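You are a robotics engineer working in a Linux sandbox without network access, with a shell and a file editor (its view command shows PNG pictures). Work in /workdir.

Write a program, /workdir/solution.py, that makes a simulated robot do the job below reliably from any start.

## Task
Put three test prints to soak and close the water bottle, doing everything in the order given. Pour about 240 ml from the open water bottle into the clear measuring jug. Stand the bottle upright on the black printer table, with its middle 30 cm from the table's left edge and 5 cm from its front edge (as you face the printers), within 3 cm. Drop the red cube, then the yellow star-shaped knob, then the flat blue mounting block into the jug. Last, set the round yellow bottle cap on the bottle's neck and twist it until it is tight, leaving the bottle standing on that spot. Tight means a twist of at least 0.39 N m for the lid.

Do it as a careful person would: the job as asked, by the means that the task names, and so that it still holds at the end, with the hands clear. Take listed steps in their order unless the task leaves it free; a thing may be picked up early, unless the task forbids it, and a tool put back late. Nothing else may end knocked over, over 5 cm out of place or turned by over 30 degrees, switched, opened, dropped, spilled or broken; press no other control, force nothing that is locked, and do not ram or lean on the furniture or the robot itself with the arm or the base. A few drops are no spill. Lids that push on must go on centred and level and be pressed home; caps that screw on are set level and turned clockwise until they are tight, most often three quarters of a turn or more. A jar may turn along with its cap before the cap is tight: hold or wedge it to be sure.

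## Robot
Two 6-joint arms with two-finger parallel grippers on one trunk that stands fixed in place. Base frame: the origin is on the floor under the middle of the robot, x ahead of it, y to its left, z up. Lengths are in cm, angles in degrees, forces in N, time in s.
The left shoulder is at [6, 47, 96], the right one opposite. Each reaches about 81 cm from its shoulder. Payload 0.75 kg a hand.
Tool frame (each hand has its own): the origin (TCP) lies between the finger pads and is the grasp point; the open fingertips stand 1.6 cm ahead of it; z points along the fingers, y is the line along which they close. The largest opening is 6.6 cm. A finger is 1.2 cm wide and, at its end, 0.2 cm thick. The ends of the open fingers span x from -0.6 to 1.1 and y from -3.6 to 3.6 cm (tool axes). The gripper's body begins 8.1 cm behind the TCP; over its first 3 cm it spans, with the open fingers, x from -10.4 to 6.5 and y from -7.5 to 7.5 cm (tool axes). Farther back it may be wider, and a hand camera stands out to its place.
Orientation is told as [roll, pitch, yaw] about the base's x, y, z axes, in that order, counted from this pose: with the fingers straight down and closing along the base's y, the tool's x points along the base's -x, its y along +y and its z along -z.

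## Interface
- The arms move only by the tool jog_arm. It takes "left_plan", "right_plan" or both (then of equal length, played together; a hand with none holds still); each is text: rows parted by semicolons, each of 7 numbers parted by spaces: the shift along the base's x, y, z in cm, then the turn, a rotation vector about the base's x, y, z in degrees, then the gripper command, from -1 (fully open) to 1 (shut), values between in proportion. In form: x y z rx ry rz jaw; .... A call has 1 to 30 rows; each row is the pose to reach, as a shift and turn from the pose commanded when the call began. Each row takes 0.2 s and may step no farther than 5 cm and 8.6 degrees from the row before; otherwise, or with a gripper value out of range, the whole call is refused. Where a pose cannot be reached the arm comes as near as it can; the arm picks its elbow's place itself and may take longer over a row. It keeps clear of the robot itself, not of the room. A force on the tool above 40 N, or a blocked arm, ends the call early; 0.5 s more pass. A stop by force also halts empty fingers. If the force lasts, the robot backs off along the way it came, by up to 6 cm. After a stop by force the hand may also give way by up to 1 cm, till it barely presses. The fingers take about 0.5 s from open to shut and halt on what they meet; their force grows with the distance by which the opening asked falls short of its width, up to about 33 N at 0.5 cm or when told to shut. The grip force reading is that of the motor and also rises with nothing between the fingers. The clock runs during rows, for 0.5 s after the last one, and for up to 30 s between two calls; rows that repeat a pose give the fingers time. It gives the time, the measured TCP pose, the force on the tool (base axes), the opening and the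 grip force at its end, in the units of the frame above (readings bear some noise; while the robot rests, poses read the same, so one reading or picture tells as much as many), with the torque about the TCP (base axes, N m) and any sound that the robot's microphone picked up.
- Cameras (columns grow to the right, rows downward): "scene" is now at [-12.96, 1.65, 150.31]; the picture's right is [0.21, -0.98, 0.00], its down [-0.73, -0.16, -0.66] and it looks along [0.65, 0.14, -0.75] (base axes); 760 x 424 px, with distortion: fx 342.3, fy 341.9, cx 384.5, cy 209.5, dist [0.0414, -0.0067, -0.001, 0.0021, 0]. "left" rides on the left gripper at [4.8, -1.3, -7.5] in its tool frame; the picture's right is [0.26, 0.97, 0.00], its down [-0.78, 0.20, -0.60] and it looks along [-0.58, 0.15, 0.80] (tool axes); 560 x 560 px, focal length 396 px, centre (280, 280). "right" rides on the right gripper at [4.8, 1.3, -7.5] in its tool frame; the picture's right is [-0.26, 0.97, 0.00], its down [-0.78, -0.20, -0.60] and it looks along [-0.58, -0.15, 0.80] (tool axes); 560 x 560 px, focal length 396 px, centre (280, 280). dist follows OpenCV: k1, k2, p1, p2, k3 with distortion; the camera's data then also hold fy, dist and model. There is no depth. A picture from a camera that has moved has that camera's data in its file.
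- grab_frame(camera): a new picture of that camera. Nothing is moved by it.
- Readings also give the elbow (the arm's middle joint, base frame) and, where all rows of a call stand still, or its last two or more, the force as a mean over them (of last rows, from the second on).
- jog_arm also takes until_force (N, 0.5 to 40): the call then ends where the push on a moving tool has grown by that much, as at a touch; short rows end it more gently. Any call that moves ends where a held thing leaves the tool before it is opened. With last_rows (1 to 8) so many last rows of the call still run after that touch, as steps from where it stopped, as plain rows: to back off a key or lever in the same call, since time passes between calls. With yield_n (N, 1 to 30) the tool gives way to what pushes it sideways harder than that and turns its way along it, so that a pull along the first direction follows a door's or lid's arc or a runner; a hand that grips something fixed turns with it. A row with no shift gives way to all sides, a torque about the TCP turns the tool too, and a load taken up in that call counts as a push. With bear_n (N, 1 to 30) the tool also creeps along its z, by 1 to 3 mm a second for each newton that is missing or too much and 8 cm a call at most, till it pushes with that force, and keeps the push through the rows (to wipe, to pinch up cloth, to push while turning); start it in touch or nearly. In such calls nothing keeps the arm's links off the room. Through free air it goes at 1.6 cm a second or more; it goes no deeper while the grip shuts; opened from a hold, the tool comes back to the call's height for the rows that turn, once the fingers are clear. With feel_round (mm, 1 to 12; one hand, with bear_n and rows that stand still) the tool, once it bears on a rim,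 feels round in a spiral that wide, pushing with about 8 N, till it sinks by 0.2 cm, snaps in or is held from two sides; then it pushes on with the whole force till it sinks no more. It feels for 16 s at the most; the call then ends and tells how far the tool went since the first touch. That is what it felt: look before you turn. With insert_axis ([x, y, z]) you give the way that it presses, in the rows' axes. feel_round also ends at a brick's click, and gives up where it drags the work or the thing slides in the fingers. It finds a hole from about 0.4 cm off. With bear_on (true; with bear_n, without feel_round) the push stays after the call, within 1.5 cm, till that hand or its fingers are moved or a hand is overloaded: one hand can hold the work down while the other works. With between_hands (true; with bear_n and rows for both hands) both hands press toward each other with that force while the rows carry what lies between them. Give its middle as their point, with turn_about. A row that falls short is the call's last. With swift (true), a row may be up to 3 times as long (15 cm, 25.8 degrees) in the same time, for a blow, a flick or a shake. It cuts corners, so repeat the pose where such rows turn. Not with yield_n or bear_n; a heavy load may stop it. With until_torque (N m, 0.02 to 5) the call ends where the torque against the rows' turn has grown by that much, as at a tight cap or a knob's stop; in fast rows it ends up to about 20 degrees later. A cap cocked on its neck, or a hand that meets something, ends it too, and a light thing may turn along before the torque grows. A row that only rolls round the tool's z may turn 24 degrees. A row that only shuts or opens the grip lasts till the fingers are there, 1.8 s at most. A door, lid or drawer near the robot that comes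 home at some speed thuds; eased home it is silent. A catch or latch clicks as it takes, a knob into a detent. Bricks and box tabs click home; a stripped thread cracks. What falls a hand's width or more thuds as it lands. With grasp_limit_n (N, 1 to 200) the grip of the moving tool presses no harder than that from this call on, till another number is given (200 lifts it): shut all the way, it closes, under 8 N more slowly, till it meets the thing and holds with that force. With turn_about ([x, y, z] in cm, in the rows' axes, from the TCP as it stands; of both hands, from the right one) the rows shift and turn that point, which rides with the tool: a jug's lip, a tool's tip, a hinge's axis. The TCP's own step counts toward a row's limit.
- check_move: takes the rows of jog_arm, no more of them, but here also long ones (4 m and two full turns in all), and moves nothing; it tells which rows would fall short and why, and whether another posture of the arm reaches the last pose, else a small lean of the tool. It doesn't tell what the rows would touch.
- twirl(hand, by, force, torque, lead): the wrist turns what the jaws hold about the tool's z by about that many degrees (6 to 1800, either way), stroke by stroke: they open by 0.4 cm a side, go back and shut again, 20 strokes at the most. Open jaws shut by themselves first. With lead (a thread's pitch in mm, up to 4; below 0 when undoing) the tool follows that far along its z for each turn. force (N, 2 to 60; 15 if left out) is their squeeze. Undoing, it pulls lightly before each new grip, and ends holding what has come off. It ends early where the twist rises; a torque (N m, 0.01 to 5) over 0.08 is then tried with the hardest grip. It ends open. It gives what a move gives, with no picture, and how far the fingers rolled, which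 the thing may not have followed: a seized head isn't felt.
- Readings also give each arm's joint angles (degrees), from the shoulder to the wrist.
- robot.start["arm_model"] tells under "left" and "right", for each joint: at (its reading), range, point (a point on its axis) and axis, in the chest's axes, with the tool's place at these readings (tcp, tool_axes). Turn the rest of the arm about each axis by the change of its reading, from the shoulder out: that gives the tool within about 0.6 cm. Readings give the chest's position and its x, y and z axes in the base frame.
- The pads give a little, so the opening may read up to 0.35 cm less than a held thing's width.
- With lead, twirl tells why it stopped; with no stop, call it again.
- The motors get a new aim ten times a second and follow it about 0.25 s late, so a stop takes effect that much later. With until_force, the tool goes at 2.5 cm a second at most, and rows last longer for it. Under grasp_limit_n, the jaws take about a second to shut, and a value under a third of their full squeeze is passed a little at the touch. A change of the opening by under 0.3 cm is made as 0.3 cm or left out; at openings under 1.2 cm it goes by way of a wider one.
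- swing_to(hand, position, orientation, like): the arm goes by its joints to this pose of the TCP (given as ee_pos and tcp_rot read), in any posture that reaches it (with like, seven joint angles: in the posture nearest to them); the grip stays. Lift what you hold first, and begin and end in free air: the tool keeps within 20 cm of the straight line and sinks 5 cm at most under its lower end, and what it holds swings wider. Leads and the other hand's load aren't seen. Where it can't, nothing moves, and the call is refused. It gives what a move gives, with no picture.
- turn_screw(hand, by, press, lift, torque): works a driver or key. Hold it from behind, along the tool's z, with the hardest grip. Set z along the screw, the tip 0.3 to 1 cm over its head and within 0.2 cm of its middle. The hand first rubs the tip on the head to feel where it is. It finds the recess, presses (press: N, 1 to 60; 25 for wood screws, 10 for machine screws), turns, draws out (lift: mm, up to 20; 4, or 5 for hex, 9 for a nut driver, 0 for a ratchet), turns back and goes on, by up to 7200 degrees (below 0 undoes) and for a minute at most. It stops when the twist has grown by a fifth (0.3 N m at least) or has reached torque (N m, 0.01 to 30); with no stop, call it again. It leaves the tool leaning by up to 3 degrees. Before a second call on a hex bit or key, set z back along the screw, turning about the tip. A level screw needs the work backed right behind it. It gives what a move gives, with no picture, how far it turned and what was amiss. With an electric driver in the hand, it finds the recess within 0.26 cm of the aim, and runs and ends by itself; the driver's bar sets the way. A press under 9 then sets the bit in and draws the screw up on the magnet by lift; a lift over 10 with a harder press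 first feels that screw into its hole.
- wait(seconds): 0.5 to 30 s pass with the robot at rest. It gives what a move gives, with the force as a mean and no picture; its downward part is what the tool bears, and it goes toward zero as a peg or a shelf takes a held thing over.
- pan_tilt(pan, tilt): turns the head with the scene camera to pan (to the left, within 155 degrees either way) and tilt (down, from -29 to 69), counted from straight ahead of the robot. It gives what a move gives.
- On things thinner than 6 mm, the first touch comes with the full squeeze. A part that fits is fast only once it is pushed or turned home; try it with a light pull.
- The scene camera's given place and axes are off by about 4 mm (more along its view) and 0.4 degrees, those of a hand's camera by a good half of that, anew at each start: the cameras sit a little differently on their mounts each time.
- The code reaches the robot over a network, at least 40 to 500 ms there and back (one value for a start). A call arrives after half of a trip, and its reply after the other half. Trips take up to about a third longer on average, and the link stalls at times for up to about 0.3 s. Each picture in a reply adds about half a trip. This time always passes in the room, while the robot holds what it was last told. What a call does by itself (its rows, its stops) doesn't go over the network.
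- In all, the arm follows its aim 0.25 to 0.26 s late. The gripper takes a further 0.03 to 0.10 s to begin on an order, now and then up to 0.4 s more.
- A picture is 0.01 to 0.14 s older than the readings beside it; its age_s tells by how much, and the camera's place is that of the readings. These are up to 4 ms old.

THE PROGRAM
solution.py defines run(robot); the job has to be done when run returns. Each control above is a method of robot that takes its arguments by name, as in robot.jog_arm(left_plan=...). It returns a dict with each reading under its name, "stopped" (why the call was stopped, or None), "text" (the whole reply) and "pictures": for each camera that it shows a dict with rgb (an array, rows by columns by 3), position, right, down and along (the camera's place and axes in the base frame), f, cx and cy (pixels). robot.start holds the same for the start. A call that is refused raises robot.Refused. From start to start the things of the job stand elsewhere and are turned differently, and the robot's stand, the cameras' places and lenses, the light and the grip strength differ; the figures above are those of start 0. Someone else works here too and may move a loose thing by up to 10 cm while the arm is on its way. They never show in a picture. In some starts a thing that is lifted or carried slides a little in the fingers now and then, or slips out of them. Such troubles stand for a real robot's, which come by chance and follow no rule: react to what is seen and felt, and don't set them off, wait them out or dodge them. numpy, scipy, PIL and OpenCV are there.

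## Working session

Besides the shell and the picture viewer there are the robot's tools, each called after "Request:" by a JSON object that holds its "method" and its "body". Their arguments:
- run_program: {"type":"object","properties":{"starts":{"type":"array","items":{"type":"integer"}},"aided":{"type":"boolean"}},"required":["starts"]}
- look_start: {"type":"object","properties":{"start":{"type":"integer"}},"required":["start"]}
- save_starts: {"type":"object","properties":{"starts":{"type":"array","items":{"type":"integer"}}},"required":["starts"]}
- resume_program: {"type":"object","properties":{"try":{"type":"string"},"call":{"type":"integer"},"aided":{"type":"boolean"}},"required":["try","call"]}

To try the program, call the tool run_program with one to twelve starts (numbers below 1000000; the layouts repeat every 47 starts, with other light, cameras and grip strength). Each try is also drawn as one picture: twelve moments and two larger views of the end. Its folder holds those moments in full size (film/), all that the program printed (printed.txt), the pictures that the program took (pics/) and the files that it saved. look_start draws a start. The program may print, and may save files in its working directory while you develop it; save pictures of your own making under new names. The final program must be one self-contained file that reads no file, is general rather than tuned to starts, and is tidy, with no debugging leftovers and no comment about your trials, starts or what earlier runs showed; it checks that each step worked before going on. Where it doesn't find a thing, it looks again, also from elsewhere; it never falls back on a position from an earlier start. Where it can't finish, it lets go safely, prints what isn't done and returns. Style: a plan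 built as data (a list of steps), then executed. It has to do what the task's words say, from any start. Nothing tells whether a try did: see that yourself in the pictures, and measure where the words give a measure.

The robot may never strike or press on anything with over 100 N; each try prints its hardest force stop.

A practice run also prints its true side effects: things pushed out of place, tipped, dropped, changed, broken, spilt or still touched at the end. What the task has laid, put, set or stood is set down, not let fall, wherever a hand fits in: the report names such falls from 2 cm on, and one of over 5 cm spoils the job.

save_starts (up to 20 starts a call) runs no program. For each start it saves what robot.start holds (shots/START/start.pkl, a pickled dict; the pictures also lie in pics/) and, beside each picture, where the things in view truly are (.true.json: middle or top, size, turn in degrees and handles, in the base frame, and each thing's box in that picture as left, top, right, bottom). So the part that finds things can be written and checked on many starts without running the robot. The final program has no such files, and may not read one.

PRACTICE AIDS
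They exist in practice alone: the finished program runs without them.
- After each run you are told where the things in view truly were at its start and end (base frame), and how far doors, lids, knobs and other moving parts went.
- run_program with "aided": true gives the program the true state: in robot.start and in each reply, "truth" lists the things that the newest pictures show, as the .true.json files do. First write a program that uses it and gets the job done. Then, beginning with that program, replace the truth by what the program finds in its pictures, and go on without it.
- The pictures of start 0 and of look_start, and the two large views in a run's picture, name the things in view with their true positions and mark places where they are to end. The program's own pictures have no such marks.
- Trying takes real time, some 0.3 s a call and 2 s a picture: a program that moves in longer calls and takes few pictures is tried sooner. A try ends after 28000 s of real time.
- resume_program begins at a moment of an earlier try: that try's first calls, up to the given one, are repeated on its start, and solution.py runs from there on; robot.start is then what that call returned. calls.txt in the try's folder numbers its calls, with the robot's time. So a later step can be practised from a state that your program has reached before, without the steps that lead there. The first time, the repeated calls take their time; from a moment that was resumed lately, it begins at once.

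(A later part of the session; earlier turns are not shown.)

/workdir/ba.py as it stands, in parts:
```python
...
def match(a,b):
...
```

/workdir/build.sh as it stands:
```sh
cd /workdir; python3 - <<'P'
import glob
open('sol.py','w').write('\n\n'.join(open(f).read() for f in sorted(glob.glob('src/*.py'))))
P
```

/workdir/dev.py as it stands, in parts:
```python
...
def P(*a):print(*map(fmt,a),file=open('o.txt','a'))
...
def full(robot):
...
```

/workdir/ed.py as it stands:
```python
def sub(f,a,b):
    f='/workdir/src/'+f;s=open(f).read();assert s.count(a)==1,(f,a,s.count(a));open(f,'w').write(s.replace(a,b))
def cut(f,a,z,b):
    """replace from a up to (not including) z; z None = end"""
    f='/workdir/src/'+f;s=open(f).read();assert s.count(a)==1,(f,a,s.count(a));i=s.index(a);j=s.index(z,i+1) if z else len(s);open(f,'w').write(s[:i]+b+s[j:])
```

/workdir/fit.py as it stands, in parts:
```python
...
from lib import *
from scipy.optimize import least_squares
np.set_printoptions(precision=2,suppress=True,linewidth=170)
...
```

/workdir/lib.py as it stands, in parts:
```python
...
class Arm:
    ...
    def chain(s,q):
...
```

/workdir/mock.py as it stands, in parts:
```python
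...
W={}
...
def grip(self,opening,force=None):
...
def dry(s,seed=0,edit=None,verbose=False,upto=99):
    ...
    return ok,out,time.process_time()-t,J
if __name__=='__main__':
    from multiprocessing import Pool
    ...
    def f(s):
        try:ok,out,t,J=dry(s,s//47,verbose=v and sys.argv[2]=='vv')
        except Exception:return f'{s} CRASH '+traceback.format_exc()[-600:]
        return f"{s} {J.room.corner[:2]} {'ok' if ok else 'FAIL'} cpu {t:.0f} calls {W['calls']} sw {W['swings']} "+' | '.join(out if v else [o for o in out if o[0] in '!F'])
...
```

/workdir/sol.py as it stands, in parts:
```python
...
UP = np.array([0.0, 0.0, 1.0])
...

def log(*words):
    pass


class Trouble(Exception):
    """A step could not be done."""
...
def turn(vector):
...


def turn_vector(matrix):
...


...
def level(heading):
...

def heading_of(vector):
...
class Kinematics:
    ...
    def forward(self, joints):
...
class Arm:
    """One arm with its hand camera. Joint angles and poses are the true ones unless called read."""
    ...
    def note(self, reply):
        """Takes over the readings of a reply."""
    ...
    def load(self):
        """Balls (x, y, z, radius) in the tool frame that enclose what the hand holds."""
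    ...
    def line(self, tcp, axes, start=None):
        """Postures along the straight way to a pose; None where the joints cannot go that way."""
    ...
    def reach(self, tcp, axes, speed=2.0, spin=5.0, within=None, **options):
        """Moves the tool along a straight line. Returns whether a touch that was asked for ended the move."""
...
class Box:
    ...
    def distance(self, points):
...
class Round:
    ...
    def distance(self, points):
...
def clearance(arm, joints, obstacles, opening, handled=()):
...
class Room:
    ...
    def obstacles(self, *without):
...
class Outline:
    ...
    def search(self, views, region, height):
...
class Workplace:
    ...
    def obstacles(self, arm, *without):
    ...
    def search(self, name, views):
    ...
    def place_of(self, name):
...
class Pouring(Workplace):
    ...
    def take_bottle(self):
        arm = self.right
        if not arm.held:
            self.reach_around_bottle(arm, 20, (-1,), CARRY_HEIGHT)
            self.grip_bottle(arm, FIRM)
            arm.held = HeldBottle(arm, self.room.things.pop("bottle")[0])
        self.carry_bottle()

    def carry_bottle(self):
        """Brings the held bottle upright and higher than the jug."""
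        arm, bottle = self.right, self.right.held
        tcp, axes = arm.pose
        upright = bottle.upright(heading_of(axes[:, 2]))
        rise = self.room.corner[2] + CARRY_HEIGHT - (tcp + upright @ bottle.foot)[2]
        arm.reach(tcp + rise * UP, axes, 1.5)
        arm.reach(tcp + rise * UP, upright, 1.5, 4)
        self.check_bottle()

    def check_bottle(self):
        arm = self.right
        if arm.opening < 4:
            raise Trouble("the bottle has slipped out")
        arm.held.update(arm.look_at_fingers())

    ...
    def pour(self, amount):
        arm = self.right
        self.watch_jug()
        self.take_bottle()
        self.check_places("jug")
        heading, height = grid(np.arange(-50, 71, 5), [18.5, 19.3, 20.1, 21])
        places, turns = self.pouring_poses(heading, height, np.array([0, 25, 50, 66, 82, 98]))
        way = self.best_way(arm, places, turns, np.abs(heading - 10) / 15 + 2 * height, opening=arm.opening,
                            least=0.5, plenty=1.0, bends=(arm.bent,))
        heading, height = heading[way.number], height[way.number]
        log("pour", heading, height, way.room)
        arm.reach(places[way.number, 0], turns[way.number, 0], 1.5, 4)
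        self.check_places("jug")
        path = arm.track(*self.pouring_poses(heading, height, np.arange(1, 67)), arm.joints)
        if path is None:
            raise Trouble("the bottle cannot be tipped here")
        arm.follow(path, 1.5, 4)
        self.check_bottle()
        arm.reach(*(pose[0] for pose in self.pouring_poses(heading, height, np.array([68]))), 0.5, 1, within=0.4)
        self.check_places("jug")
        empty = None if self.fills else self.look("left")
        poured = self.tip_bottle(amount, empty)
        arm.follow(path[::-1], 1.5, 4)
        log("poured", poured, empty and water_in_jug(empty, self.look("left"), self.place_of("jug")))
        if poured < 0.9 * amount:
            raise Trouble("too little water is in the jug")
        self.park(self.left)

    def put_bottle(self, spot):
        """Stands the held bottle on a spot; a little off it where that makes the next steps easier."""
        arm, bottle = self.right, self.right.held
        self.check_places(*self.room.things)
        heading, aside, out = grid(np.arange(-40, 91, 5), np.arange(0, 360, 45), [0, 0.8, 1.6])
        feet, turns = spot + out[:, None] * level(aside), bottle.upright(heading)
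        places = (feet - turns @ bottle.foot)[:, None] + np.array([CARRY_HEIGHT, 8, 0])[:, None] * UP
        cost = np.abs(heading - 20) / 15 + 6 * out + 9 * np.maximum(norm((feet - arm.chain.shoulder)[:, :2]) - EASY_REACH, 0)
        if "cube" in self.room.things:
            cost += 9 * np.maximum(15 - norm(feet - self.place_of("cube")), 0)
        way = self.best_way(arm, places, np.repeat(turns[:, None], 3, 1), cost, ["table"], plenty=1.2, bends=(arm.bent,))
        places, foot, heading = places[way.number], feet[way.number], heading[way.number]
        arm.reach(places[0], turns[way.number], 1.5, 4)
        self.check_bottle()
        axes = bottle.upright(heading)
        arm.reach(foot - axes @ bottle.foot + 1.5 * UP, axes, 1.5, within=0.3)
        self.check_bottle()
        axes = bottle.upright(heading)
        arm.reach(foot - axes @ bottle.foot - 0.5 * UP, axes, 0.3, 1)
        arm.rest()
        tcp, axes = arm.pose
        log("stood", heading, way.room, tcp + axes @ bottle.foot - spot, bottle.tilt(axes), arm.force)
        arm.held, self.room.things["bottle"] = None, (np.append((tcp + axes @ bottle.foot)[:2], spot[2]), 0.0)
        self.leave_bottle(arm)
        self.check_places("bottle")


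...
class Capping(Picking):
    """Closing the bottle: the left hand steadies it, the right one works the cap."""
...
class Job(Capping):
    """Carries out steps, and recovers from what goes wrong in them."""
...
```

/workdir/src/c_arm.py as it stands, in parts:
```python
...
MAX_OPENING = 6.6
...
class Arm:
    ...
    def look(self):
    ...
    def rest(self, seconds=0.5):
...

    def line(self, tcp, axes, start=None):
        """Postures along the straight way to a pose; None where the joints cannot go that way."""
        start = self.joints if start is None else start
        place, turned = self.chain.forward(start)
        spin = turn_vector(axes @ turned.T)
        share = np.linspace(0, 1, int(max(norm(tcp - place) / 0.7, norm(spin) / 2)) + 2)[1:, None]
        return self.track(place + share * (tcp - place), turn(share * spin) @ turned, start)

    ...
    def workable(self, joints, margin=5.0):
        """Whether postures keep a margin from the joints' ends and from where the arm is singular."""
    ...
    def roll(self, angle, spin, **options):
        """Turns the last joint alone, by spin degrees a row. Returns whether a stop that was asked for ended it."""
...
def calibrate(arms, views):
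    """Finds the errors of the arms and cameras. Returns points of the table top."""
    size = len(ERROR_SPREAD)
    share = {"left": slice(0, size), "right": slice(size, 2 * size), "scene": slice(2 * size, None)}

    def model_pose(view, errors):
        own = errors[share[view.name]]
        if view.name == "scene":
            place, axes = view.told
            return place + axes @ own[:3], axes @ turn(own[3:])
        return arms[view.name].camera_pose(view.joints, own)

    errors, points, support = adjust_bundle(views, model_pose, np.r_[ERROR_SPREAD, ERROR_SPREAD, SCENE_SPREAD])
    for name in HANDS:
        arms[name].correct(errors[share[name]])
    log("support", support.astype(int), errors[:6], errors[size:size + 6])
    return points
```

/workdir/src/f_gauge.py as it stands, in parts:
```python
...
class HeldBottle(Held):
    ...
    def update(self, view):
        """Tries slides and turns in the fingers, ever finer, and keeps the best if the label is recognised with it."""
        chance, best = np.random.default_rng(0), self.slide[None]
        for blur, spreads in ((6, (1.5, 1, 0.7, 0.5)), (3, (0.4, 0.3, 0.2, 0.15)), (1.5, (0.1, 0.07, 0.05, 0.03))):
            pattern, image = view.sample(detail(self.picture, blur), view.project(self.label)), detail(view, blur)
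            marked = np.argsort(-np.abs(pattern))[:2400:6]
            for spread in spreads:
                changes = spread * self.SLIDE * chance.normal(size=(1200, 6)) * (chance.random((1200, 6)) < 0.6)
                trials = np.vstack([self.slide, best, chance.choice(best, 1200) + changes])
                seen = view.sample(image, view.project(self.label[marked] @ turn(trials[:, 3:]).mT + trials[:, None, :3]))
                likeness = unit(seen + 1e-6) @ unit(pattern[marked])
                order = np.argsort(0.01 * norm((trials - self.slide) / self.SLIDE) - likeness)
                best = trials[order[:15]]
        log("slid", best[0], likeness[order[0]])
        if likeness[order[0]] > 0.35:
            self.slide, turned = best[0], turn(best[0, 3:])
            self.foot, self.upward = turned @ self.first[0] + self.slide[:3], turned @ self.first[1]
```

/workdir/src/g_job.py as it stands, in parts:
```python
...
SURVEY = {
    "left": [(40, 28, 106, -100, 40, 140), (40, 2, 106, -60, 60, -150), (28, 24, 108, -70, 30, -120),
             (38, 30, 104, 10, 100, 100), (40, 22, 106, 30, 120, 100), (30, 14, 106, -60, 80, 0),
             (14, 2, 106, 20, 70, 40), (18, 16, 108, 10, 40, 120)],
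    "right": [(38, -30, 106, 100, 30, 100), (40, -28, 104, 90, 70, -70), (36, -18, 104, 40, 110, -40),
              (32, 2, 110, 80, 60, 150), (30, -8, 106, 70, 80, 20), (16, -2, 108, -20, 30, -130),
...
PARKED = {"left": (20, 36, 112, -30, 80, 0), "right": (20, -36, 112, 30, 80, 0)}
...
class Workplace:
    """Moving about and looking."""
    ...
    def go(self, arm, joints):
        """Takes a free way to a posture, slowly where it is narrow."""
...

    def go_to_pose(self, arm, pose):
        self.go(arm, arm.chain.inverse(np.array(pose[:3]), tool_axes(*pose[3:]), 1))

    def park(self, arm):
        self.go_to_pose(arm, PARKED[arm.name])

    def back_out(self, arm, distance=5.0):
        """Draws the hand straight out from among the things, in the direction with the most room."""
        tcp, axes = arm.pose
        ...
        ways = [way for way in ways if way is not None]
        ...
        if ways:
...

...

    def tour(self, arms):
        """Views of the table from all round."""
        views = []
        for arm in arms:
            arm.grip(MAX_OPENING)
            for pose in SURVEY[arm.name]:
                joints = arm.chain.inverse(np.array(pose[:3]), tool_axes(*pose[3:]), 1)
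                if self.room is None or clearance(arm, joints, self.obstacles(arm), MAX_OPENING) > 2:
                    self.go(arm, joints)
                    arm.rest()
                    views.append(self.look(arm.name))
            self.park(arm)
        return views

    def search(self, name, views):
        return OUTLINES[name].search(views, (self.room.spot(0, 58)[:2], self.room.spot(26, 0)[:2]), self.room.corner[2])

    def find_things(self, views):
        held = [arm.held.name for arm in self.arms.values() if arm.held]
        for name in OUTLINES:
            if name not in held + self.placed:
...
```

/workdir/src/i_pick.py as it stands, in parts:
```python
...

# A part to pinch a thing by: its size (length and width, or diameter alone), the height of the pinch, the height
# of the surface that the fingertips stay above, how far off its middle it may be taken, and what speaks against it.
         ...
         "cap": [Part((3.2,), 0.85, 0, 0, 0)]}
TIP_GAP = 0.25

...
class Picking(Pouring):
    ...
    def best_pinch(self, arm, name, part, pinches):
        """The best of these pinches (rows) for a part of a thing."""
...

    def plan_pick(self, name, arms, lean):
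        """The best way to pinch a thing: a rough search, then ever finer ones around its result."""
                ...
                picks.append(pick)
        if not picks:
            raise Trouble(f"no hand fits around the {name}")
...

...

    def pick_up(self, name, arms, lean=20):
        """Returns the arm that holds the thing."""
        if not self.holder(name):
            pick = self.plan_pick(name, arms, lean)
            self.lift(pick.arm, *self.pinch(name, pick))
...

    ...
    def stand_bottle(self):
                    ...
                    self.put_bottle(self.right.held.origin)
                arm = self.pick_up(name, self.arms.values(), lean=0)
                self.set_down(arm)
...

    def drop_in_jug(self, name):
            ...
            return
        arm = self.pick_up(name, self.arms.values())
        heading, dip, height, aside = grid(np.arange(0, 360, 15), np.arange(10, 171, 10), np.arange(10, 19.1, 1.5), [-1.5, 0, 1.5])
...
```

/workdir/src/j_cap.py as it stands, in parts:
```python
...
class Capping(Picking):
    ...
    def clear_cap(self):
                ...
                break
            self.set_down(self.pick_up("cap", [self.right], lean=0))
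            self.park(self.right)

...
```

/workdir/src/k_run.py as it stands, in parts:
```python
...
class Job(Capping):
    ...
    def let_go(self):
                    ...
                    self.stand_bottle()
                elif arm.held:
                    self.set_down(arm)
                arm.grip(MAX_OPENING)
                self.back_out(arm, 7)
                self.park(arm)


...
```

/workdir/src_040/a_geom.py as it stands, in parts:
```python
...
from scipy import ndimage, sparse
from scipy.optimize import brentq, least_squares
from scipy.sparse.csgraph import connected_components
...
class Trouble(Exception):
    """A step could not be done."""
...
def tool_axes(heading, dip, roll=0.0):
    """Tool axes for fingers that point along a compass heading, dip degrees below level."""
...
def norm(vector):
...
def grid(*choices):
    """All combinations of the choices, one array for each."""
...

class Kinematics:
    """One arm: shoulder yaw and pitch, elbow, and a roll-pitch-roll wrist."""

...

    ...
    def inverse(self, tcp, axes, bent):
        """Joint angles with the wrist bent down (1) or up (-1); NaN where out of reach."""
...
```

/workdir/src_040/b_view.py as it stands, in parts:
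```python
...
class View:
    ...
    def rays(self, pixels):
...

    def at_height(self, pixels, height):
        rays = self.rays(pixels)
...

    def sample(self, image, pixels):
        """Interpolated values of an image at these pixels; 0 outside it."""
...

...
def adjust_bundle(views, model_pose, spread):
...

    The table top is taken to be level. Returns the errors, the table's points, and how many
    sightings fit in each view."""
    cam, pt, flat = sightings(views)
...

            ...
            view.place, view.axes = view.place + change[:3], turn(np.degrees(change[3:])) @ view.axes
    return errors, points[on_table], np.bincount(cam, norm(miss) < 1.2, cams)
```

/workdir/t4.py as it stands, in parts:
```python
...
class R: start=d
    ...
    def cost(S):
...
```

```bash
cd /workdir; python3 - <<'P'
from ed import *
cut('i_pick.py','# A part to pinch','TIP_GAP =','''# A part to pinch a thing by: its size (length and width, or diameter alone), the height of the pinch, the height of
# the surface that the fingertips stay above, how far off its middle and how aslant it may be taken, and its cost.
Part = namedtuple("Part", "size height floor slack lean cost")
PARTS = {"cube": [Part((3, 3), 2.0, 0.2, 0.7, 20, 0), Part((3, 3), 2.6, 1.0, 0.7, 12, 2)],
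         "knob": [Part((1.9,), 2.2, 1.2, 0, 12, 0), Part((4.8,), 0.85, 0, 0, 4, 1)],
         "mount": [Part((5, 4.05), 0.85, 0, 1.3, 4, 0)],
         "cap": [Part((3.2,), 0.85, 0, 0, 0, 0)]}
''')
cut('i_pick.py','    def plan_pick(','        if not picks','''    def plan_pick(self, name, arms):
        """The best way to pinch a thing: a rough search, then ever finer ones around its result."""
        self.place_of(name)
        picks, chance = [], np.random.default_rng(0)
        for arm, part in product(arms, PARTS[name]):
            leans = np.unique([-part.lean, 0, part.lean]) / 2
            rough = np.transpose(grid(np.arange(0, 360, 15), np.arange(20, 161, 10), leans, 1.4, 0, 0))
            limits = (-90, 15, -part.lean, 1.0, -part.slack, -part.slack), (450, 165, part.lean, 1.8, part.slack, part.slack)
            with suppress(Trouble):
                pick = self.best_pinch(arm, name, part, rough)
                for spread in (1, 1, 0.5, 0.25):
                    changes = scatter(chance, 600, spread * np.array([12, 9, 8, 0.4, 0.6, 0.5]))
                    pick = self.best_pinch(arm, name, part, np.vstack([pick.pinch, np.clip(pick.pinch + changes, *limits)]))
                picks.append(pick)
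''')
sub('i_pick.py','def pick_up(self, name, arms, lean=20)','def pick_up(self, name, arms)')
sub('i_pick.py','self.plan_pick(name, arms, lean)','self.plan_pick(name, arms)')
sub('i_pick.py','self.arms.values(), lean=0)','self.arms.values())')
sub('j_cap.py','[self.right], lean=0)','[self.right])')
sub('f_gauge.py','''                changes = spread * self.SLIDE * chance.normal(size=(1200, 6)) * (chance.random((1200, 6)) < 0.6)
                trials = np.vstack([self.slide, best, chance.choice(best, 1200) + changes])
''','''                trials = np.vstack([self.slide, best, chance.choice(best, 1200) + scatter(chance, 1200, spread * self.SLIDE)])
''')
sub('a_geom.py','''class Kinematics:''','''def scatter(chance, count, spread):
    """Rows of random changes with these spreads; each row leaves some of the values alone."""
    return spread * chance.normal(size=(count, len(spread))) * (chance.random((count, len(spread))) < 0.6)


class Kinematics:''')
P
sh build.sh; OMP_NUM_THREADS=1 python3 mock.py 'range(47)' v > m.txt; grep -c ' ok ' m.txt; grep 'FAIL\|CRASH' m.txt | cut -c1-600; python3 - <<'P'
import re
for l in open('/workdir/m.txt'):
    m=re.findall(r'pick (cube|knob|mount) (\w+) \[([^\]]*)\]',l)
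    print(l.split(' calls')[0],' | '.join(f"{a[0]}{b[0]} {' '.join(c.split())}" for a,b,c in m))
P
```

```text
47
0 [30. 20.] ok cpu 17 cr 16.6 30.1 51.8 0. 1.8 -0.7 0. | kr 6.8 93.1 45.5 2.9 1.8 0. 0. | mr 12. 99. 76.9 0.8 1.8 0.6 0.
1 [30. 20.] ok cpu 10 cl 2.4 -120. 95.5 0.4 1.8 0. 0. | kr 8.2 104.8 45.7 -3.9 1.8 0. 0. | mr 12. 99. 76.9 0.8 1.8 0.6 0.
2 [30. 20.] ok cpu 9 cr 2.3 8. 60.9 0. 1.8 0. 0. | kr 6.5 94.1 46. 2.9 1.8 0. 0. | mr 11.5 -84.2 98.7 -2.6 1.8 -1. 0.
3 [30. 15.] ok cpu 8 cr 3.8 26. 65.9 0. 1.8 0. 0. | kr 8.1 -38. 100.9 -1.4 1.8 0. 0. | mr 11.4 -84.2 98.7 -2.6 1.8 -1. 0.
4 [25. 25.] ok cpu 10 cl 3.4 -131.7 120.9 0. 1.8 -0. 0. | kr 2.8 88.8 54.2 0. 1.8 0. 0. | mr 11.9 99. 76.9 0.8 1.8 0.6 0.
5 [30. 20.] ok cpu 10 cl 1.8 -149. 108.9 0. 1.8 0. 0. | kr 3.3 93.3 48.5 -0.2 1.8 0. 0. | mr 12. 99. 76.9 0.8 1.8 0.6 0.
6 [30. 15.] ok cpu 7 cr 1.6 31. 72. 0. 1.8 0. 0. | kr 4.6 101.8 47.1 -0.1 1.8 0. 0. | mr 11.4 -84.2 98.7 -2.6 1.8 -1. 0.
7 [30. 15.] ok cpu 7 cr 2.5 2. 57.7 0. 1.8 0. 0. | kr 3.7 92. 48.3 1.3 1.8 0. 0. | mr 11.4 -84.2 98.7 -2.6 1.8 -1. 0.
8 [30. 20.] ok cpu 12 cr 7.6 35.3 53.1 0. 1.8 -0.7 0. | kr 8.1 96.3 45. 2.9 1.8 0. 0. | mr 3.1 98. 78.5 3.8 1.8 0. 0.
9 [25. 25.] ok cpu 16 cr 9.8 115.4 71.1 -16.6 1.8 0. 0. | kr 4.4 -36.5 94.6 0. 1.8 0. 0. | mr 11.6 98.4 79.2 1.2 1.8 0.7 0.
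10 [25. 15.] ok cpu 10 cr 4.5 12.4 50. 0. 1.8 0. 0. | kr 7.1 96.6 46.8 -0.5 1.8 0. 0. | mr 11.4 -84.2 98.7 -2.6 1.8 -1. 0.
11 [25. 25.] ok cpu 13 cl 2.3 0. 61.2 0. 1.8 0. 0. | kr 8.3 99.7 45.2 0. 1.8 0. 0. | mr 11.6 98.4 79.2 1.2 1.8 0.7 0.
12 [30. 25.] ok cpu 10 cl 2.3 -15. 59.1 0. 1.8 0. -0. | kr 3.2 93.3 48.5 -0.2 1.8 0. 0. | mr 11.9 99. 76.9 0.8 1.8 0.6 0.
13 [35. 20.] ok cpu 12 cr 11.1 25.5 29.1 0.2 1.8 -0.7 0. | kr 8.8 -41.8 99. 5.7 1.8 0. 0. | mr 12. 99. 76.9 0.8 1.8 0.6 0.
14 [30. 20.] ok cpu 9 cr 2.5 7. 56.5 0. 1.8 0. 0. | kr 2.6 4.8 92.3 0. 1.8 0. 0. | mr 12. 99. 76.9 0.8 1.8 0.6 0.
15 [30. 20.] ok cpu 10 cl 1.8 10. 70.4 0. 1.8 0. 0. | kr 3.3 93.3 48.5 -0.2 1.8 0. 0. | mr 12. 99. 76.9 0.8 1.8 0.6 0.
16 [30. 20.] ok cpu 10 cr 4.1 12.2 47.3 0. 1.8 0. 0. | kl 7.4 -91.7 56.1 4.8 1.8 0. 0. | mr 12.1 -9. 100. 0. 1.5 0. 0.
17 [35. 25.] ok cpu 9 cl 2.2 -118.9 117.1 0. 1.8 0. 0. | kr 2.8 90. 53.3 0. 1.8 0. 0. | mr 12.4 99. 81.4 1.7 1.6 0.7 0.
18 [30. 25.] ok cpu 11 cr 4.8 40.9 42.2 0. 1.8 0. 0. | kr 7.5 -91. 129.1 0.5 1.8 0. 0. | mr 11.9 99. 76.9 0.8 1.8 0.6 0.
19 [30. 20.] ok cpu 10 cl 2.1 3. 63.9 0. 1.8 0. 0. | kr 3.3 93.3 48.5 -0.2 1.8 0. 0. | mr 12. 99. 76.9 0.8 1.8 0.6 0.
20 [35. 25.] ok cpu 7 cl 5.2 -164.9 140.4 0. 1.8 0. 0. | kr 5.3 101. 47.8 -6. 1.8 0. 0. | mr 12.4 99. 81.4 1.7 1.6 0.7 0.
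21 [30. 25.] ok cpu 10 cl 5.9 -134.5 124.1 0. 1.8 0. 0. | kr 4.4 -38.5 96.7 1.4 1.8 0. 0. | mr 11.2 94.6 79.9 3.5 1.8 1.1 0.
22 [30. 25.] ok cpu 10 cr 3.1 34. 45. 0.1 1.8 0. 0. | kl 5.8 -85.3 52.8 8. 1.8 0. 0. | mr 11.9 99. 76.9 0.8 1.8 0.6 0.
23 [30. 20.] ok cpu 9 cl 1.6 -11. 72.6 0. 1.8 0. 0. | kr 4. -34.1 91.1 -0.3 1.8 0. 0. | mr 12. 99. 76.9 0.8 1.8 0.6 0.
24 [30. 15.] ok cpu 12 cr 14.2 -151.2 141.2 0. 1.8 0.2 0. | kr 3.8 98. 48.1 -0.2 1.8 0. 0. | mr 11.4 -84.2 98.7 -2.6 1.8 -1. 0.
25 [25. 25.] ok cpu 8 cl 2.4 -158.2 99.9 -2.1 1.8 0. 0. | kl 3.9 -86. 58.1 4.7 1.8 0. 0. | mr 11.6 98.4 79.2 1.2 1.8 0.7 0.
26 [35. 20.] ok cpu 7 cr 3.3 -169. 138. 0. 1.8 0. 0. | kr 3.6 92. 48.3 1.3 1.8 0. 0. | mr 11.4 -84.2 98.7 -2.6 1.8 -1. 0.
27 [25. 25.] ok cpu 9 cl 0.9 -144. 90. 0. 1.8 0. 0. | kr 4.5 -27.6 91.4 -3.7 1.8 0. 0. | mr 11.9 99. 76.9 0.8 1.8 0.6 0.
28 [25. 20.] ok cpu 9 cr 1. 113. 87. 0. 1.8 0. 0. | kr 4. -33.1 90.9 -1.3 1.8 0. 0. | mr 11.6 98.4 79.2 1.2 1.8 0.7 0.
29 [30. 20.] ok cpu 9 cl 1.9 -132. 110.8 0. 1.8 0. 0. | kr 3.1 86. 50.5 0. 1.8 0. 0. | mr 12. 99. 76.9 0.8 1.8 0.6 0.
30 [25. 20.] ok cpu 9 cl 3. -125.6 109.2 0. 1.8 -0. 0. | kr 4.4 27.1 92.1 10.3 1.8 0. 0. | mr 11.6 98.4 79.2 1.2 1.8 0.7 0.
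31 [25. 15.] ok cpu 9 cr 1.5 14.9 74.8 0. 1.8 -0. 0. | kr 11.2 76.6 120.6 -0.3 1.8 0. 0. | mr 11.4 -84.2 98.7 -2.6 1.8 -1. 0.
32 [25. 15.] ok cpu 11 cr 12. 29.6 50.7 5.1 1.8 -0.3 0. | kr 2.7 27. 89. 5.8 1.8 0. 0. | mr 11.4 -84.2 98.7 -2.6 1.8 -1. 0.
33 [30. 20.] ok cpu 10 cl 48.1 149. 82. 5.2 1.8 0.3 -0.1 | kr 2.8 88.8 54.2 0. 1.8 0. 0. | mr 12. 99. 76.9 0.8 1.8 0.6 0.
34 [30. 20.] ok cpu 12 cr 7.1 44.2 39.4 0. 1.8 -0.6 -0. | kr 4.4 -20.2 93.5 -1.2 1.8 0. 0. | mr 12. 99. 76.9 0.8 1.8 0.6 0.
35 [30. 20.] ok cpu 8 cl 1.6 -166. 100. 0. 1.8 0. 0. | kr 3.3 93.3 48.5 -0.2 1.8 0. 0. | mr 12. 99. 76.9 0.8 1.8 0.6 0.
36 [25. 25.] ok cpu 13 cr 12.5 22.7 42.3 -8.8 1.8 0. 0. | kr 7.5 34.2 95.3 -0.6 1.8 0. 0. | mr 11.9 99. 76.9 0.8 1.8 0.6 0.
37 [30. 20.] ok cpu 15 cr 26.4 -145.5 133.3 0.3 1. 0.7 0. | kr 3. 91.4 51.1 0. 1.8 0. 0. | mr 12. 99. 76.9 0.8 1.8 0.6 0.
38 [30. 25.] ok cpu 9 cl 2.9 -116.2 112.5 0. 1.8 -0. 0. | kr 3.2 93.3 48.5 -0.2 1.8 0. 0. | mr 11.9 99. 76.9 0.8 1.8 0.6 0.
39 [30. 20.] ok cpu 10 cl 1.8 -160. 106.1 0. 1.8 0. 0. | kr 11. 133.8 70.4 -0.9 1.8 0. 0. | mr 12. 99. 76.9 0.8 1.8 0.6 0.
40 [35. 25.] ok cpu 9 cl 4.6 -146.9 127.1 0. 1.8 0. 0. | kr 8.4 99.6 45.1 -0.4 1.8 0. 0. | mr 15. -1.2 95.6 -0.3 1.8 1.3 -0.
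41 [30. 15.] ok cpu 11 cr 15.5 158.4 74.1 -10. 1.8 -0.7 0.1 | kr 3.7 92. 48.3 1.3 1.8 0. 0. | mr 11.4 -84.2 98.7 -2.6 1.8 -1. 0.
42 [25. 25.] ok cpu 19 cl 11.1 -110.1 114.5 7.6 1.8 0.4 0. | kl 9.6 -95.1 53. 2.3 1.8 0. 0. | mr 11.9 99. 76.9 0.8 1.8 0.6 0.
43 [30. 25.] ok cpu 10 cl 2.7 -2. 54.8 0. 1.8 0. 0. | kl 6.2 -91.1 54.2 8.2 1.8 0. 0. | mr 12.2 88. 81.9 2.2 1.5 0. 0.
44 [30. 20.] ok cpu 16 cr 13.1 30. 44.3 -0. 1.8 -0.7 0. | kr 5. -37.3 89.9 0. 1.8 0. 0. | mr 12. 99. 76.9 0.8 1.8 0.6 0.
45 [30. 15.] ok cpu 12 cr 13.4 -124.7 129.6 20. 1.8 0.4 0. | kr 9.8 76.7 111.3 -1. 1.8 0. 0. | mr 11.4 -84.2 98.7 -2.6 1.8 -1. 0.
46 [30. 15.] ok cpu 7 cl 3.6 0. 39. 0. 1.8 0. 0. | kr 3.1 -29.5 92.9 0. 1.8 0. 0. | mr 11.4 -84.2 98.7 -2.6 1.8 -1. 0.
```

```bash
cd /workdir; cat > m2.py <<'P'
from mock import *
R={'cube':2.1,'knob':2.4,'mount':3.2,'cap':1.6,'jug':6,'bottle':3.2}
def edit(J,rng):
    name=rng.choice(['cube','knob','mount','cap','jug','bottle'],p=[.2,.2,.2,.2,.1,.1]);foot,h=J.room.things[name]
    for _ in range(999):
        f=foot+rng.uniform(4,10)*level(rng.uniform(0,360));rel=(f-J.room.corner)*[1,-1,1]
        H={'jug':14,'bottle':20}.get(name,2)
        pts=np.array([f+UP*z for z in np.linspace(.5,H,8)])
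        if name=='jug':pts2=np.array([f+8*level(h)+UP*z for z in (4,8,12)])
        obs=J.room.obstacles(name,'table')
        if min(rel[:2])>R[name]+.3 and min(b.distance(pts).min() for b in obs)>R[name]+1 and (name!='jug' or min(b.distance(pts2).min() for b in obs)>3):
            J.room.things[name]=f,h;W['moved']=f'{name} {rel[:2]}';return
    W['moved']='none'
def f(s):
    try:ok,out,t,J=dry(s,s//47,edit)
    except Exception:return f'{s} CRASH '+traceback.format_exc()[-600:]
    costs=[float(o.split('[')[1].split()[0]) for o in out if o.startswith('pick')]
    return f"{s} {J.room.corner[:2]} {W['moved']} {'ok' if ok else 'FAIL'} cpu {t:.0f} max {max(costs,default=0)} downs {sum(o.startswith('down') for o in out)} "+' | '.join(out if len(sys.argv)>2 else [o for o in out if o[0] in '!F'])
if __name__=='__main__':
    from multiprocessing import Pool
    Job.TRIES=2
    with Pool(2) as p:
        for r in p.imap(f,eval(sys.argv[1])):print(r,flush=True)
P
OMP_NUM_THREADS=1 timeout 570 python3 m2.py 'range(47,127)' > m2.txt; cut -c1-260 m2.txt
```

```text
47 [30. 20.] cube [15.2 14.1] ok cpu 12 max 52.3 downs 1 
48 [30. 20.] bottle [13.4 15.8] FAIL cpu 1 max 0.8 downs 1 !trouble: the right arm cannot go straight to [ 45.   0. 103.] | !trouble: the right arm cannot go straight to [ 45.   0. 103.] | FAILED pour the water into the jug
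49 [30. 20.] mount [19.  45.5] ok cpu 9 max 6.5 downs 1 
50 [30. 15.] mount [18.3 44.2] ok cpu 8 max 10.3 downs 1 
51 [25. 25.] cube [ 4.  14.5] ok cpu 10 max 11.6 downs 1 
52 [30. 20.] knob [23.4 28.9] ok cpu 17 max 35.8 downs 1 !trouble: no free way for the right arm
53 [30. 15.] knob [ 9.3 32.5] ok cpu 7 max 11.4 downs 2 
54 [30. 15.] cube [12.  15.8] ok cpu 11 max 11.4 downs 1 
55 [30. 20.] knob [19.7 31.2] ok cpu 9 max 7.6 downs 1 
56 [25. 25.] jug [12.   8.4] ok cpu 10 max 11.9 downs 1 
57 [25. 15.] jug [9.  8.3] ok cpu 9 max 11.4 downs 1 
58 [25. 25.] mount [18.8 34.2] ok cpu 12 max 11.2 downs 2 
59 [30. 25.] knob [18.3 29.5] ok cpu 5 max 11.9 downs 1 
60 [35. 20.] cube [ 9.  23.4] ok cpu 8 max 11.2 downs 1 
61 [30. 20.] cap [ 4.7 29.4] ok cpu 8 max 12.0 downs 1 
62 [30. 20.] jug [ 9.5 10.1] ok cpu 8 max 12.0 downs 1 
63 [30. 20.] knob [ 7.2 31.5] ok cpu 7 max 12.1 downs 2 
64 [35. 25.] knob [20.1 33.8] ok cpu 4 max 12.4 downs 1 
65 [30. 25.] knob [ 8.9 23.5] ok cpu 8 max 11.9 downs 1 
66 [30. 20.] cube [ 6.2 20. ] ok cpu 8 max 12.0 downs 1 
67 [35. 25.] cube [11.1 12.3] ok cpu 8 max 23.5 downs 1 
68 [30. 25.] cube [ 5.3 14.6] ok cpu 8 max 12.3 downs 1 
69 [30. 25.] mount [18.8 33.9] ok cpu 8 max 11.2 downs 1 
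70 [30. 20.] knob [11.2 27.8] ok cpu 8 max 12.0 downs 1 
71 [30. 15.] bottle [14.1 13.1] FAIL cpu 1 max 0.7 downs 1 !trouble: the right hand has no room | !trouble: the right hand has no room | FAILED pour the water into the jug
72 [25. 25.] cap [ 8.2 31.3] ok cpu 8 max 11.9 downs 1 
73 [35. 20.] cube [ 8.6 18.3] ok cpu 15 max 17.1 downs 1 
74 [25. 25.] knob [22.2 29.2] ok cpu 15 max 18.5 downs 1 
75 [25. 20.] knob [21.  29.3] ok cpu 10 max 15.9 downs 1 
76 [30. 20.] cap [ 3.9 28.8] ok cpu 7 max 12.0 downs 1 
77 [25. 20.] knob [18.7 28.2] ok cpu 7 max 11.6 downs 1 
78 [25. 15.] knob [20.5 28. ] ok cpu 9 max 14.6 downs 1 
79 [25. 15.] knob [20.4 26.3] ok cpu 12 max 15.2 downs 1 
80 [30. 20.] cap [ 3.9 28.3] ok cpu 10 max 43.0 downs 1 
81 [30. 20.] knob [22.3 29.2] ok cpu 10 max 36.5 downs 1 
82 [30. 20.] cube [ 8.8 16.1] ok cpu 14 max 12.0 downs 1 
83 [25. 25.] knob [ 7.  32.4] ok cpu 10 max 12.5 downs 2 
84 [30. 20.] jug [12.8  6.7] ok cpu 8 max 12.0 downs 1 
85 [30. 25.] bottle [10.  16.2] ok cpu 9 max 11.9 downs 1 
86 [30. 20.] knob [ 5.8 32.6] ok cpu 7 max 11.9 downs 2 
87 [35. 25.] jug [8.4 7.7] ok cpu 9 max 14.2 downs 1 
88 [30. 15.] none ok cpu 12 max 15.5 downs 1 
89 [25. 25.] cap [ 6.6 28.7] ok cpu 18 max 11.9 downs 1 
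90 [30. 25.] knob [ 3.8 30.6] ok cpu 7 max 12.2 downs 2 
91 [30. 20.] cap [ 6.5 26.2] ok cpu 15 max 12.0 downs 1 
92 [30. 15.] knob [20.1 26.9] ok cpu 10 max 15.0 downs 1 
93 [30. 15.] mount [ 6.7 32.1] ok cpu 7 max 14.4 downs 2 
94 [30. 20.] cube [12.9 14.3] ok cpu 14 max 39.5 downs 1 
95 [30. 20.] mount [18.1 46.2] ok cpu 9 max 8.2 downs 1 
96 [30. 20.] cap [ 2.  30.5] ok cpu 8 max 11.5 downs 1 
97 [30. 15.] mount [18.3 46.9] ok cpu 6 max 8.1 downs 1 
98 [25. 25.] knob [20.5 31.1] ok cpu 9 max 11.9 downs 1 
99 [30. 20.] cube [ 6.5 16.1] ok cpu 13 max 12.0 downs 1 
100 [30. 15.] cap [ 7.7 20.8] ok cpu 6 max 11.4 downs 1 
101 [30. 15.] knob [ 6.6 29.1] ok cpu 8 max 11.4 downs 2 
102 [30. 20.] cube [10.1 14.4] ok cpu 12 max 24.3 downs 1 
103 [25. 25.] knob [17.8 26.3] ok cpu 11 max 11.6 downs 1 
104 [25. 15.] knob [ 6.3 30.8] ok cpu 6 max 11.4 downs 2 
105 [25. 25.] jug [6.8 9. ] ok cpu 18 max 18.2 downs 2 
106 [30. 25.] jug [12.8  7.3] ok cpu 8 max 11.9 downs 1 
107 [35. 20.] cap [ 5.3 29.5] ok cpu 10 max 12.0 downs 1 
108 [30. 20.] knob [22.6 28.7] ok cpu 11 max 45.8 downs 1 
109 [30. 20.] cap [ 6.5 27.1] ok cpu 8 max 11.9 downs 1 
110 [30. 20.] knob [ 4.1 29.5] ok cpu 8 max 12.1 downs 2 
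111 [35. 25.] cube [ 8.3 20.8] ok cpu 9 max 12.4 downs 1 
112 [30. 25.] knob [ 5.  31.2] ok cpu 5 max 11.9 downs 2 
113 [30. 20.] knob [19.9 27.3] ok cpu 8 max 12.9 downs 1 
114 [35. 25.] cap [ 4.  33.2] ok cpu 6 max 12.4 downs 1 
115 [30. 25.] cube [14.7  9.8] ok cpu 9 max 32.7 downs 1 
116 [30. 25.] cube [ 6.2 16.3] ok cpu 16 max 13.8 downs 1 
117 [30. 20.] cube [ 4.8 14.9] ok cpu 8 max 12.0 downs 1 
118 [30. 15.] cap [ 7.7 30.6] ok cpu 11 max 14.2 downs 1 
119 [25. 25.] jug [12.9  6.6] ok cpu 8 max 11.6 downs 1 
120 [35. 20.] mount [17.8 46.8] ok cpu 6 max 3.6 downs 1 
121 [25. 25.] knob [20. 26.] ok cpu 10 max 11.9 downs 1 
122 [25. 20.] cap [ 8.  32.1] ok cpu 8 max 11.6 downs 1 
123 [30. 20.] bottle [14.9 24.4] ok cpu 8 max 11.4 downs 1 
124 [25. 20.] cap [ 3.9 30.8] ok cpu 9 max 11.6 downs 1 
125 [25. 15.] cap [ 3.1 28.5] ok cpu 8 max 11.4 downs 1 
126 [25. 15.] mount [ 7.9 30.1] ok cpu 11 max 19.9 downs 2 
```

```bash
cd /workdir; OMP_NUM_THREADS=1 python3 m2.py '[48,71,52,108]' v | cut -c1-900
```

```text
48 [30. 20.] bottle [13.4 15.8] FAIL cpu 1 max 0.8 downs 1 pick cap right [ 0.8 85.9 90. 0. 1.8 0. 0. ] | down 17.5 45 | bottle 80 14 1.2 | pour 10 20.1 1.4 | !trouble: the right arm cannot go straight to [ 45.   0. 103.] | pour 10 20.1 1.4 | !trouble: the right arm cannot go straight to [ 45.   0. 103.] | FAILED pour the water into the jug
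71 [30. 15.] bottle [14.1 13.1] FAIL cpu 1 max 0.7 downs 1 pick cap right [ 0.7 25.3 90. 0. 1.8 0. 0. ] | down 17.5 45 | !trouble: the right hand has no room | !trouble: the right hand has no room | FAILED pour the water into the jug
52 [30. 20.] knob [23.4 28.9] ok cpu 14 max 35.8 downs 1 pick cap right [ 3.3 36.8 45.5 0. 1.8 0. 0. ] | down 2.5 49 | bottle 20 8 2.7 | pour 10 20.1 1.6 | stood 35 1.4 [ 0. -1.6 -0.5] | pick cube left [ 1.8 -149. 108.9 0. 1.8 0. 0. ] | drop 240 100 11.5 0.0 1.4 | pick knob right [35.8 23.5 29.6 12. 1.8 0. 0. ] | drop 30 50 13.0 0.0 1.6 | !trouble: no free way for the right arm | drop 30 50 13.0 0.0 1.6 | pick mount right [12. 99. 76.9 0.8 1.8 0.6 0. ] | drop 75 60 13.0 0.0 1.4 | bottle -45 8 2.5 | pick cap right [ 1.8 0. 90. 0. 1.8 0. 0. ]
108 [30. 20.] knob [22.6 28.7] ok cpu 11 max 45.8 downs 1 pick cap right [ 1.2 76.5 81.4 0. 1.8 0. 0. ] | down 17.5 45 | bottle 40 8 2.2 | pour 10 20.1 1.6 | stood 35 1.4 [ 0. -1.6 -0.5] | pick cube right [ 2.5 7. 56.5 0. 1.8 0. 0. ] | drop 45 60 13.0 0.0 1.4 | pick knob right [ 45.8 -25. 27.3 0.2 1.8 0. 0. ] | drop 30 50 13.0 0.0 1.4 | pick mount right [12. 99. 76.9 0.8 1.8 0.6 0. ] | drop 60 60 13.0 0.0 1.3 | bottle -45 8 2.5 | pick cap right [ 0.7 20. 90. 0. 1.8 0. 0. ]
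```

```bash
cd /workdir; python3 - <<'P'
from ed import *
sub('h_pour.py','''    def check_bottle(self):''','''    def carry_to(self, place, axes):
        """Carries the bottle along a line; where the wrist would come straight, it leans back on the way."""
        arm = self.right
        if arm.line(place, axes) is None:
            tcp, now = arm.pose
            halfway = turn(turn_vector(axes @ now.T) / 2) @ now
            arm.reach((tcp + place) / 2, turn(-20 * level(heading_of(halfway[:, 2]) + 90)) @ halfway, 1.5, 4)
        arm.reach(place, axes, 1.5, 4)

    def check_bottle(self):''')
sub('h_pour.py','arm.reach(places[way.number, 0], turns[way.number, 0], 1.5, 4)','self.carry_to(places[way.number, 0], turns[way.number, 0])')
sub('h_pour.py','arm.reach(places[0], turns[way.number], 1.5, 4)','self.carry_to(places[0], turns[way.number])')
sub('h_pour.py','''    def carry_bottle(self):''','''    def raise_bottle(self):''')
sub('h_pour.py','''        self.carry_bottle()''','''        self.raise_bottle()''')
sub('k_run.py','''self.carry_bottle()''','''self.raise_bottle()''')
P
cat > finalize.py <<'P'
import re,ast,sys
s=open('/workdir/sol.py').read()
s=s.replace('def log(*words):\n    pass\n\n\n','')
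s=''.join(l for l in s.splitlines(True) if not re.match(r'\s*log\(',l))
assert 'log(' not in s.replace('np.log(','')
s=re.sub(r'\n{4,}','\n\n\n',s)
tree=ast.parse(s)
open('/workdir/final.py','w').write(s)
# unused names
import collections
words=collections.Counter(re.findall(r'[A-Za-z_]\w*',s))
print('once:',[w for w,c in words.items() if c==1 and re.search(r'(def |class |import .*|^|self\.)'+w+r'\b( =|\(|$|,)',s,re.M)])
for f in ast.walk(tree):
    if isinstance(f,ast.FunctionDef):
        st={n.id for n in ast.walk(f) if isinstance(n,ast.Name) and isinstance(n.ctx,ast.Store)}|{a.arg for a in f.args.args}
        ld={n.id for n in ast.walk(f) if isinstance(n,ast.Name) and isinstance(n.ctx,ast.Load)}
        if st-ld-{'_','self'}:print('unused in',f.name,st-ld-{'_','self'})
print(len(s.splitlines()),'lines; longest',max(map(len,s.splitlines())),sum(len(l)>120 for l in s.splitlines()),'over 120')
P
sh build.sh; python3 finalize.py; OMP_NUM_THREADS=1 python3 m2.py '[48]' v | cut -c1-900
```

```text
once: ['brentq', 'at_height', 'run']
unused in calibrate {'support'}
1768 lines; longest 136 27 over 120
48 [30. 20.] bottle [13.4 15.8] ok cpu 9 max 12.0 downs 1 pick cap right [ 0.8 85.9 90. 0. 1.8 0. 0. ] | down 17.5 45 | bottle 80 14 1.2 | pour 10 20.1 1.4 | stood 20 1.5 [-0. -1.6 -0.5] | pick cube left [ 2.4 -120. 95.5 0.4 1.8 0. 0. ] | drop 270 100 11.5 0.0 1.4 | pick knob right [ 8.2 104.8 45.7 -3.9 1.8 0. 0. ] | drop 90 50 13.0 0.0 1.4 | pick mount right [12. 99. 76.9 0.8 1.8 0.6 0. ] | drop 90 40 14.5 0.0 1.4 | bottle -45 8 2.5 | pick cap right [ 0.7 20. 90. 0. 1.8 0. 0. ]
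```

```bash
cd /workdir; python3 - <<'P'
from ed import *
sub('a_geom.py','import brentq, least_squares','import least_squares')
cut('b_view.py','    def at_height','    def sample','')
sub('b_view.py','''    The table top is taken to be level. Returns the errors, the table's points, and how many
    sightings fit in each view."""''','''    The table top is taken to be level. Returns the errors and the table's points."""''')
sub('b_view.py','''    return errors, points[on_table], np.bincount(cam, norm(miss) < 1.2, cams)''','''    log("support", np.bincount(cam, norm(miss) < 1.2, cams).astype(int))
    if np.median(np.bincount(cam, norm(miss) < 1.2, cams)) < 50:
        raise Trouble("the pictures do not fit together")
    return errors, points[on_table]''')
sub('c_arm.py','errors, points, support = ','errors, points = ')
sub('c_arm.py','log("support", support.astype(int), errors[:6]','log("errors", errors[:6]')
cut('g_job.py','    def go_to_pose','    def back_out','''    def park(self, arm):
        self.go(arm, arm.posture(np.array(PARKED[arm.name])))

''')
sub('c_arm.py','''    def line(self''','''    def posture(self, pose):
        """Joint angles for one or many poses given as x, y, z, heading, dip, roll."""
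        return self.chain.inverse(pose[..., :3], tool_axes(*pose[..., 3:].T), 1)

    def line(self''')
cut('g_job.py','    def tour(','    def search','''    def tour(self, arms):
        """Views of the table from all round. Once the room is known, each tour looks from other places."""
        views = []
        for arm in arms:
            chance = np.random.default_rng(int(arm.time))
            arm.grip(MAX_OPENING)
            for pose in SURVEY[arm.name]:
                postures = arm.posture(np.array([pose]))
                if self.room:
                    postures = arm.posture(pose + scatter(chance, 30, np.array([3, 3, 1, 5, 5, 5])))
                    postures = postures[arm.workable(postures, 10)]
                    postures = postures[clearance(arm, postures, self.obstacles(arm), MAX_OPENING) > 3]
                if len(postures):
                    self.go(arm, postures[0])
                    arm.rest()
                    views.append(self.look(arm.name))
            self.park(arm)
        return views

''')
sub('k_run.py','''            arm.rest()
            if arm.held and arm.opening < 0.8:
                arm.held = None
''','''            if arm.held:
                arm.grip(0)
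            arm.rest()
            if arm.opening < 0.8:
                arm.held = None
''')
P
grep -n 'rays\b' src/*.py | head; sh build.sh; python3 finalize.py; python3 - <<'P'
import sys;sys.path.insert(0,'/workdir')
from mock import *
for s in (0,10,17):
    ok,out,t,J=dry(s,upto=1)
    n=[0];Workplace.look=lambda s,c:n.__setitem__(0,n[0]+1)
    for k in range(3):
        n[0]=0;W['swings']=0;J.tour(J.arms.values());print(s,n,W['swings'],W['calls'])
P
```

```text
src/b_view.py:35:    def rays(self, pixels):
once: ['rays', 'run']
1773 lines; longest 136 27 over 120
0 [16] 0 22
0 [16] 0 42
0 [16] 0 62
10 [16] 0 22
10 [16] 0 42
10 [16] 0 62
17 [16] 0 22
17 [16] 0 42
17 [16] 0 62
```

```bash
cd /workdir; python3 - <<'P'
from ed import *
cut('b_view.py','    def rays(','    def sample','')
P
cat >> dev.py <<'P'
def which(robot):
    for s in range(47):
        if pickle.load(open(f'/workdir/shots/{s}/start.pkl','rb'))['left_ee_pos']==robot.start['left_ee_pos']:return s
def slip(robot,name,rise):
    """the thing is let fall once, when it has been lifted this high"""
    jog=Arm.jog;todo=[1]
    def new(arm,commands,**o):
        if todo and arm.held and arm.held.name==name and arm.jaw>.9:
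            z=(lambda t,a:(t+a@arm.held.foot)[...,2]-76)(*arm.chain.forward(np.array(commands)+arm.errors[:6]))
            if z.max()>rise and z[0]<rise:
                k=int(np.argmax(z>rise));jog(arm,commands[:k+1]);todo.pop();P('INJECT slip',name,z[k])
                for j in(-.9,1):arm.note(arm.robot.jog_arm(**{arm.name+'_plan':';'.join([f'0 0 0 0 0 0 {j}']*4)}))
                raise Trouble('injected slip')
        return jog(arm,commands,**o)
    Arm.jog=new
def jam(robot):
    tw=Capping.twist_cap;todo=[1]
    def new(s,most,spin,**o):
        if todo:todo.pop();tw(s,60,spin);P('INJECT jam');return True
        return tw(s,most,spin,**o)
    Capping.twist_cap=new
def faulty(robot,table):
    for f,*a in table[which(robot)]:f(robot,*a)
    full(robot)
P
cat > solution.py <<'P'
import sys;sys.path.insert(0,'/workdir')
from dev import *
def run(robot):faulty(robot,{3:[(slip,'knob',9),(jam,)],12:[(slip,'cap',2.5),(slip,'mount',2.5)],20:[(slip,'bottle',1),(slip,'cube',2.5)],34:[(slip,'mount',10),(slip,'knob',2.5)]})
P
sh build.sh; python3 finalize.py; cat runs/040_start47/solution.py
```

```text
once: ['run']
1769 lines; longest 136 27 over 120
import sys
sys.path.insert(0,'/workdir')
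from dev import full
def run(robot):full(robot)
```

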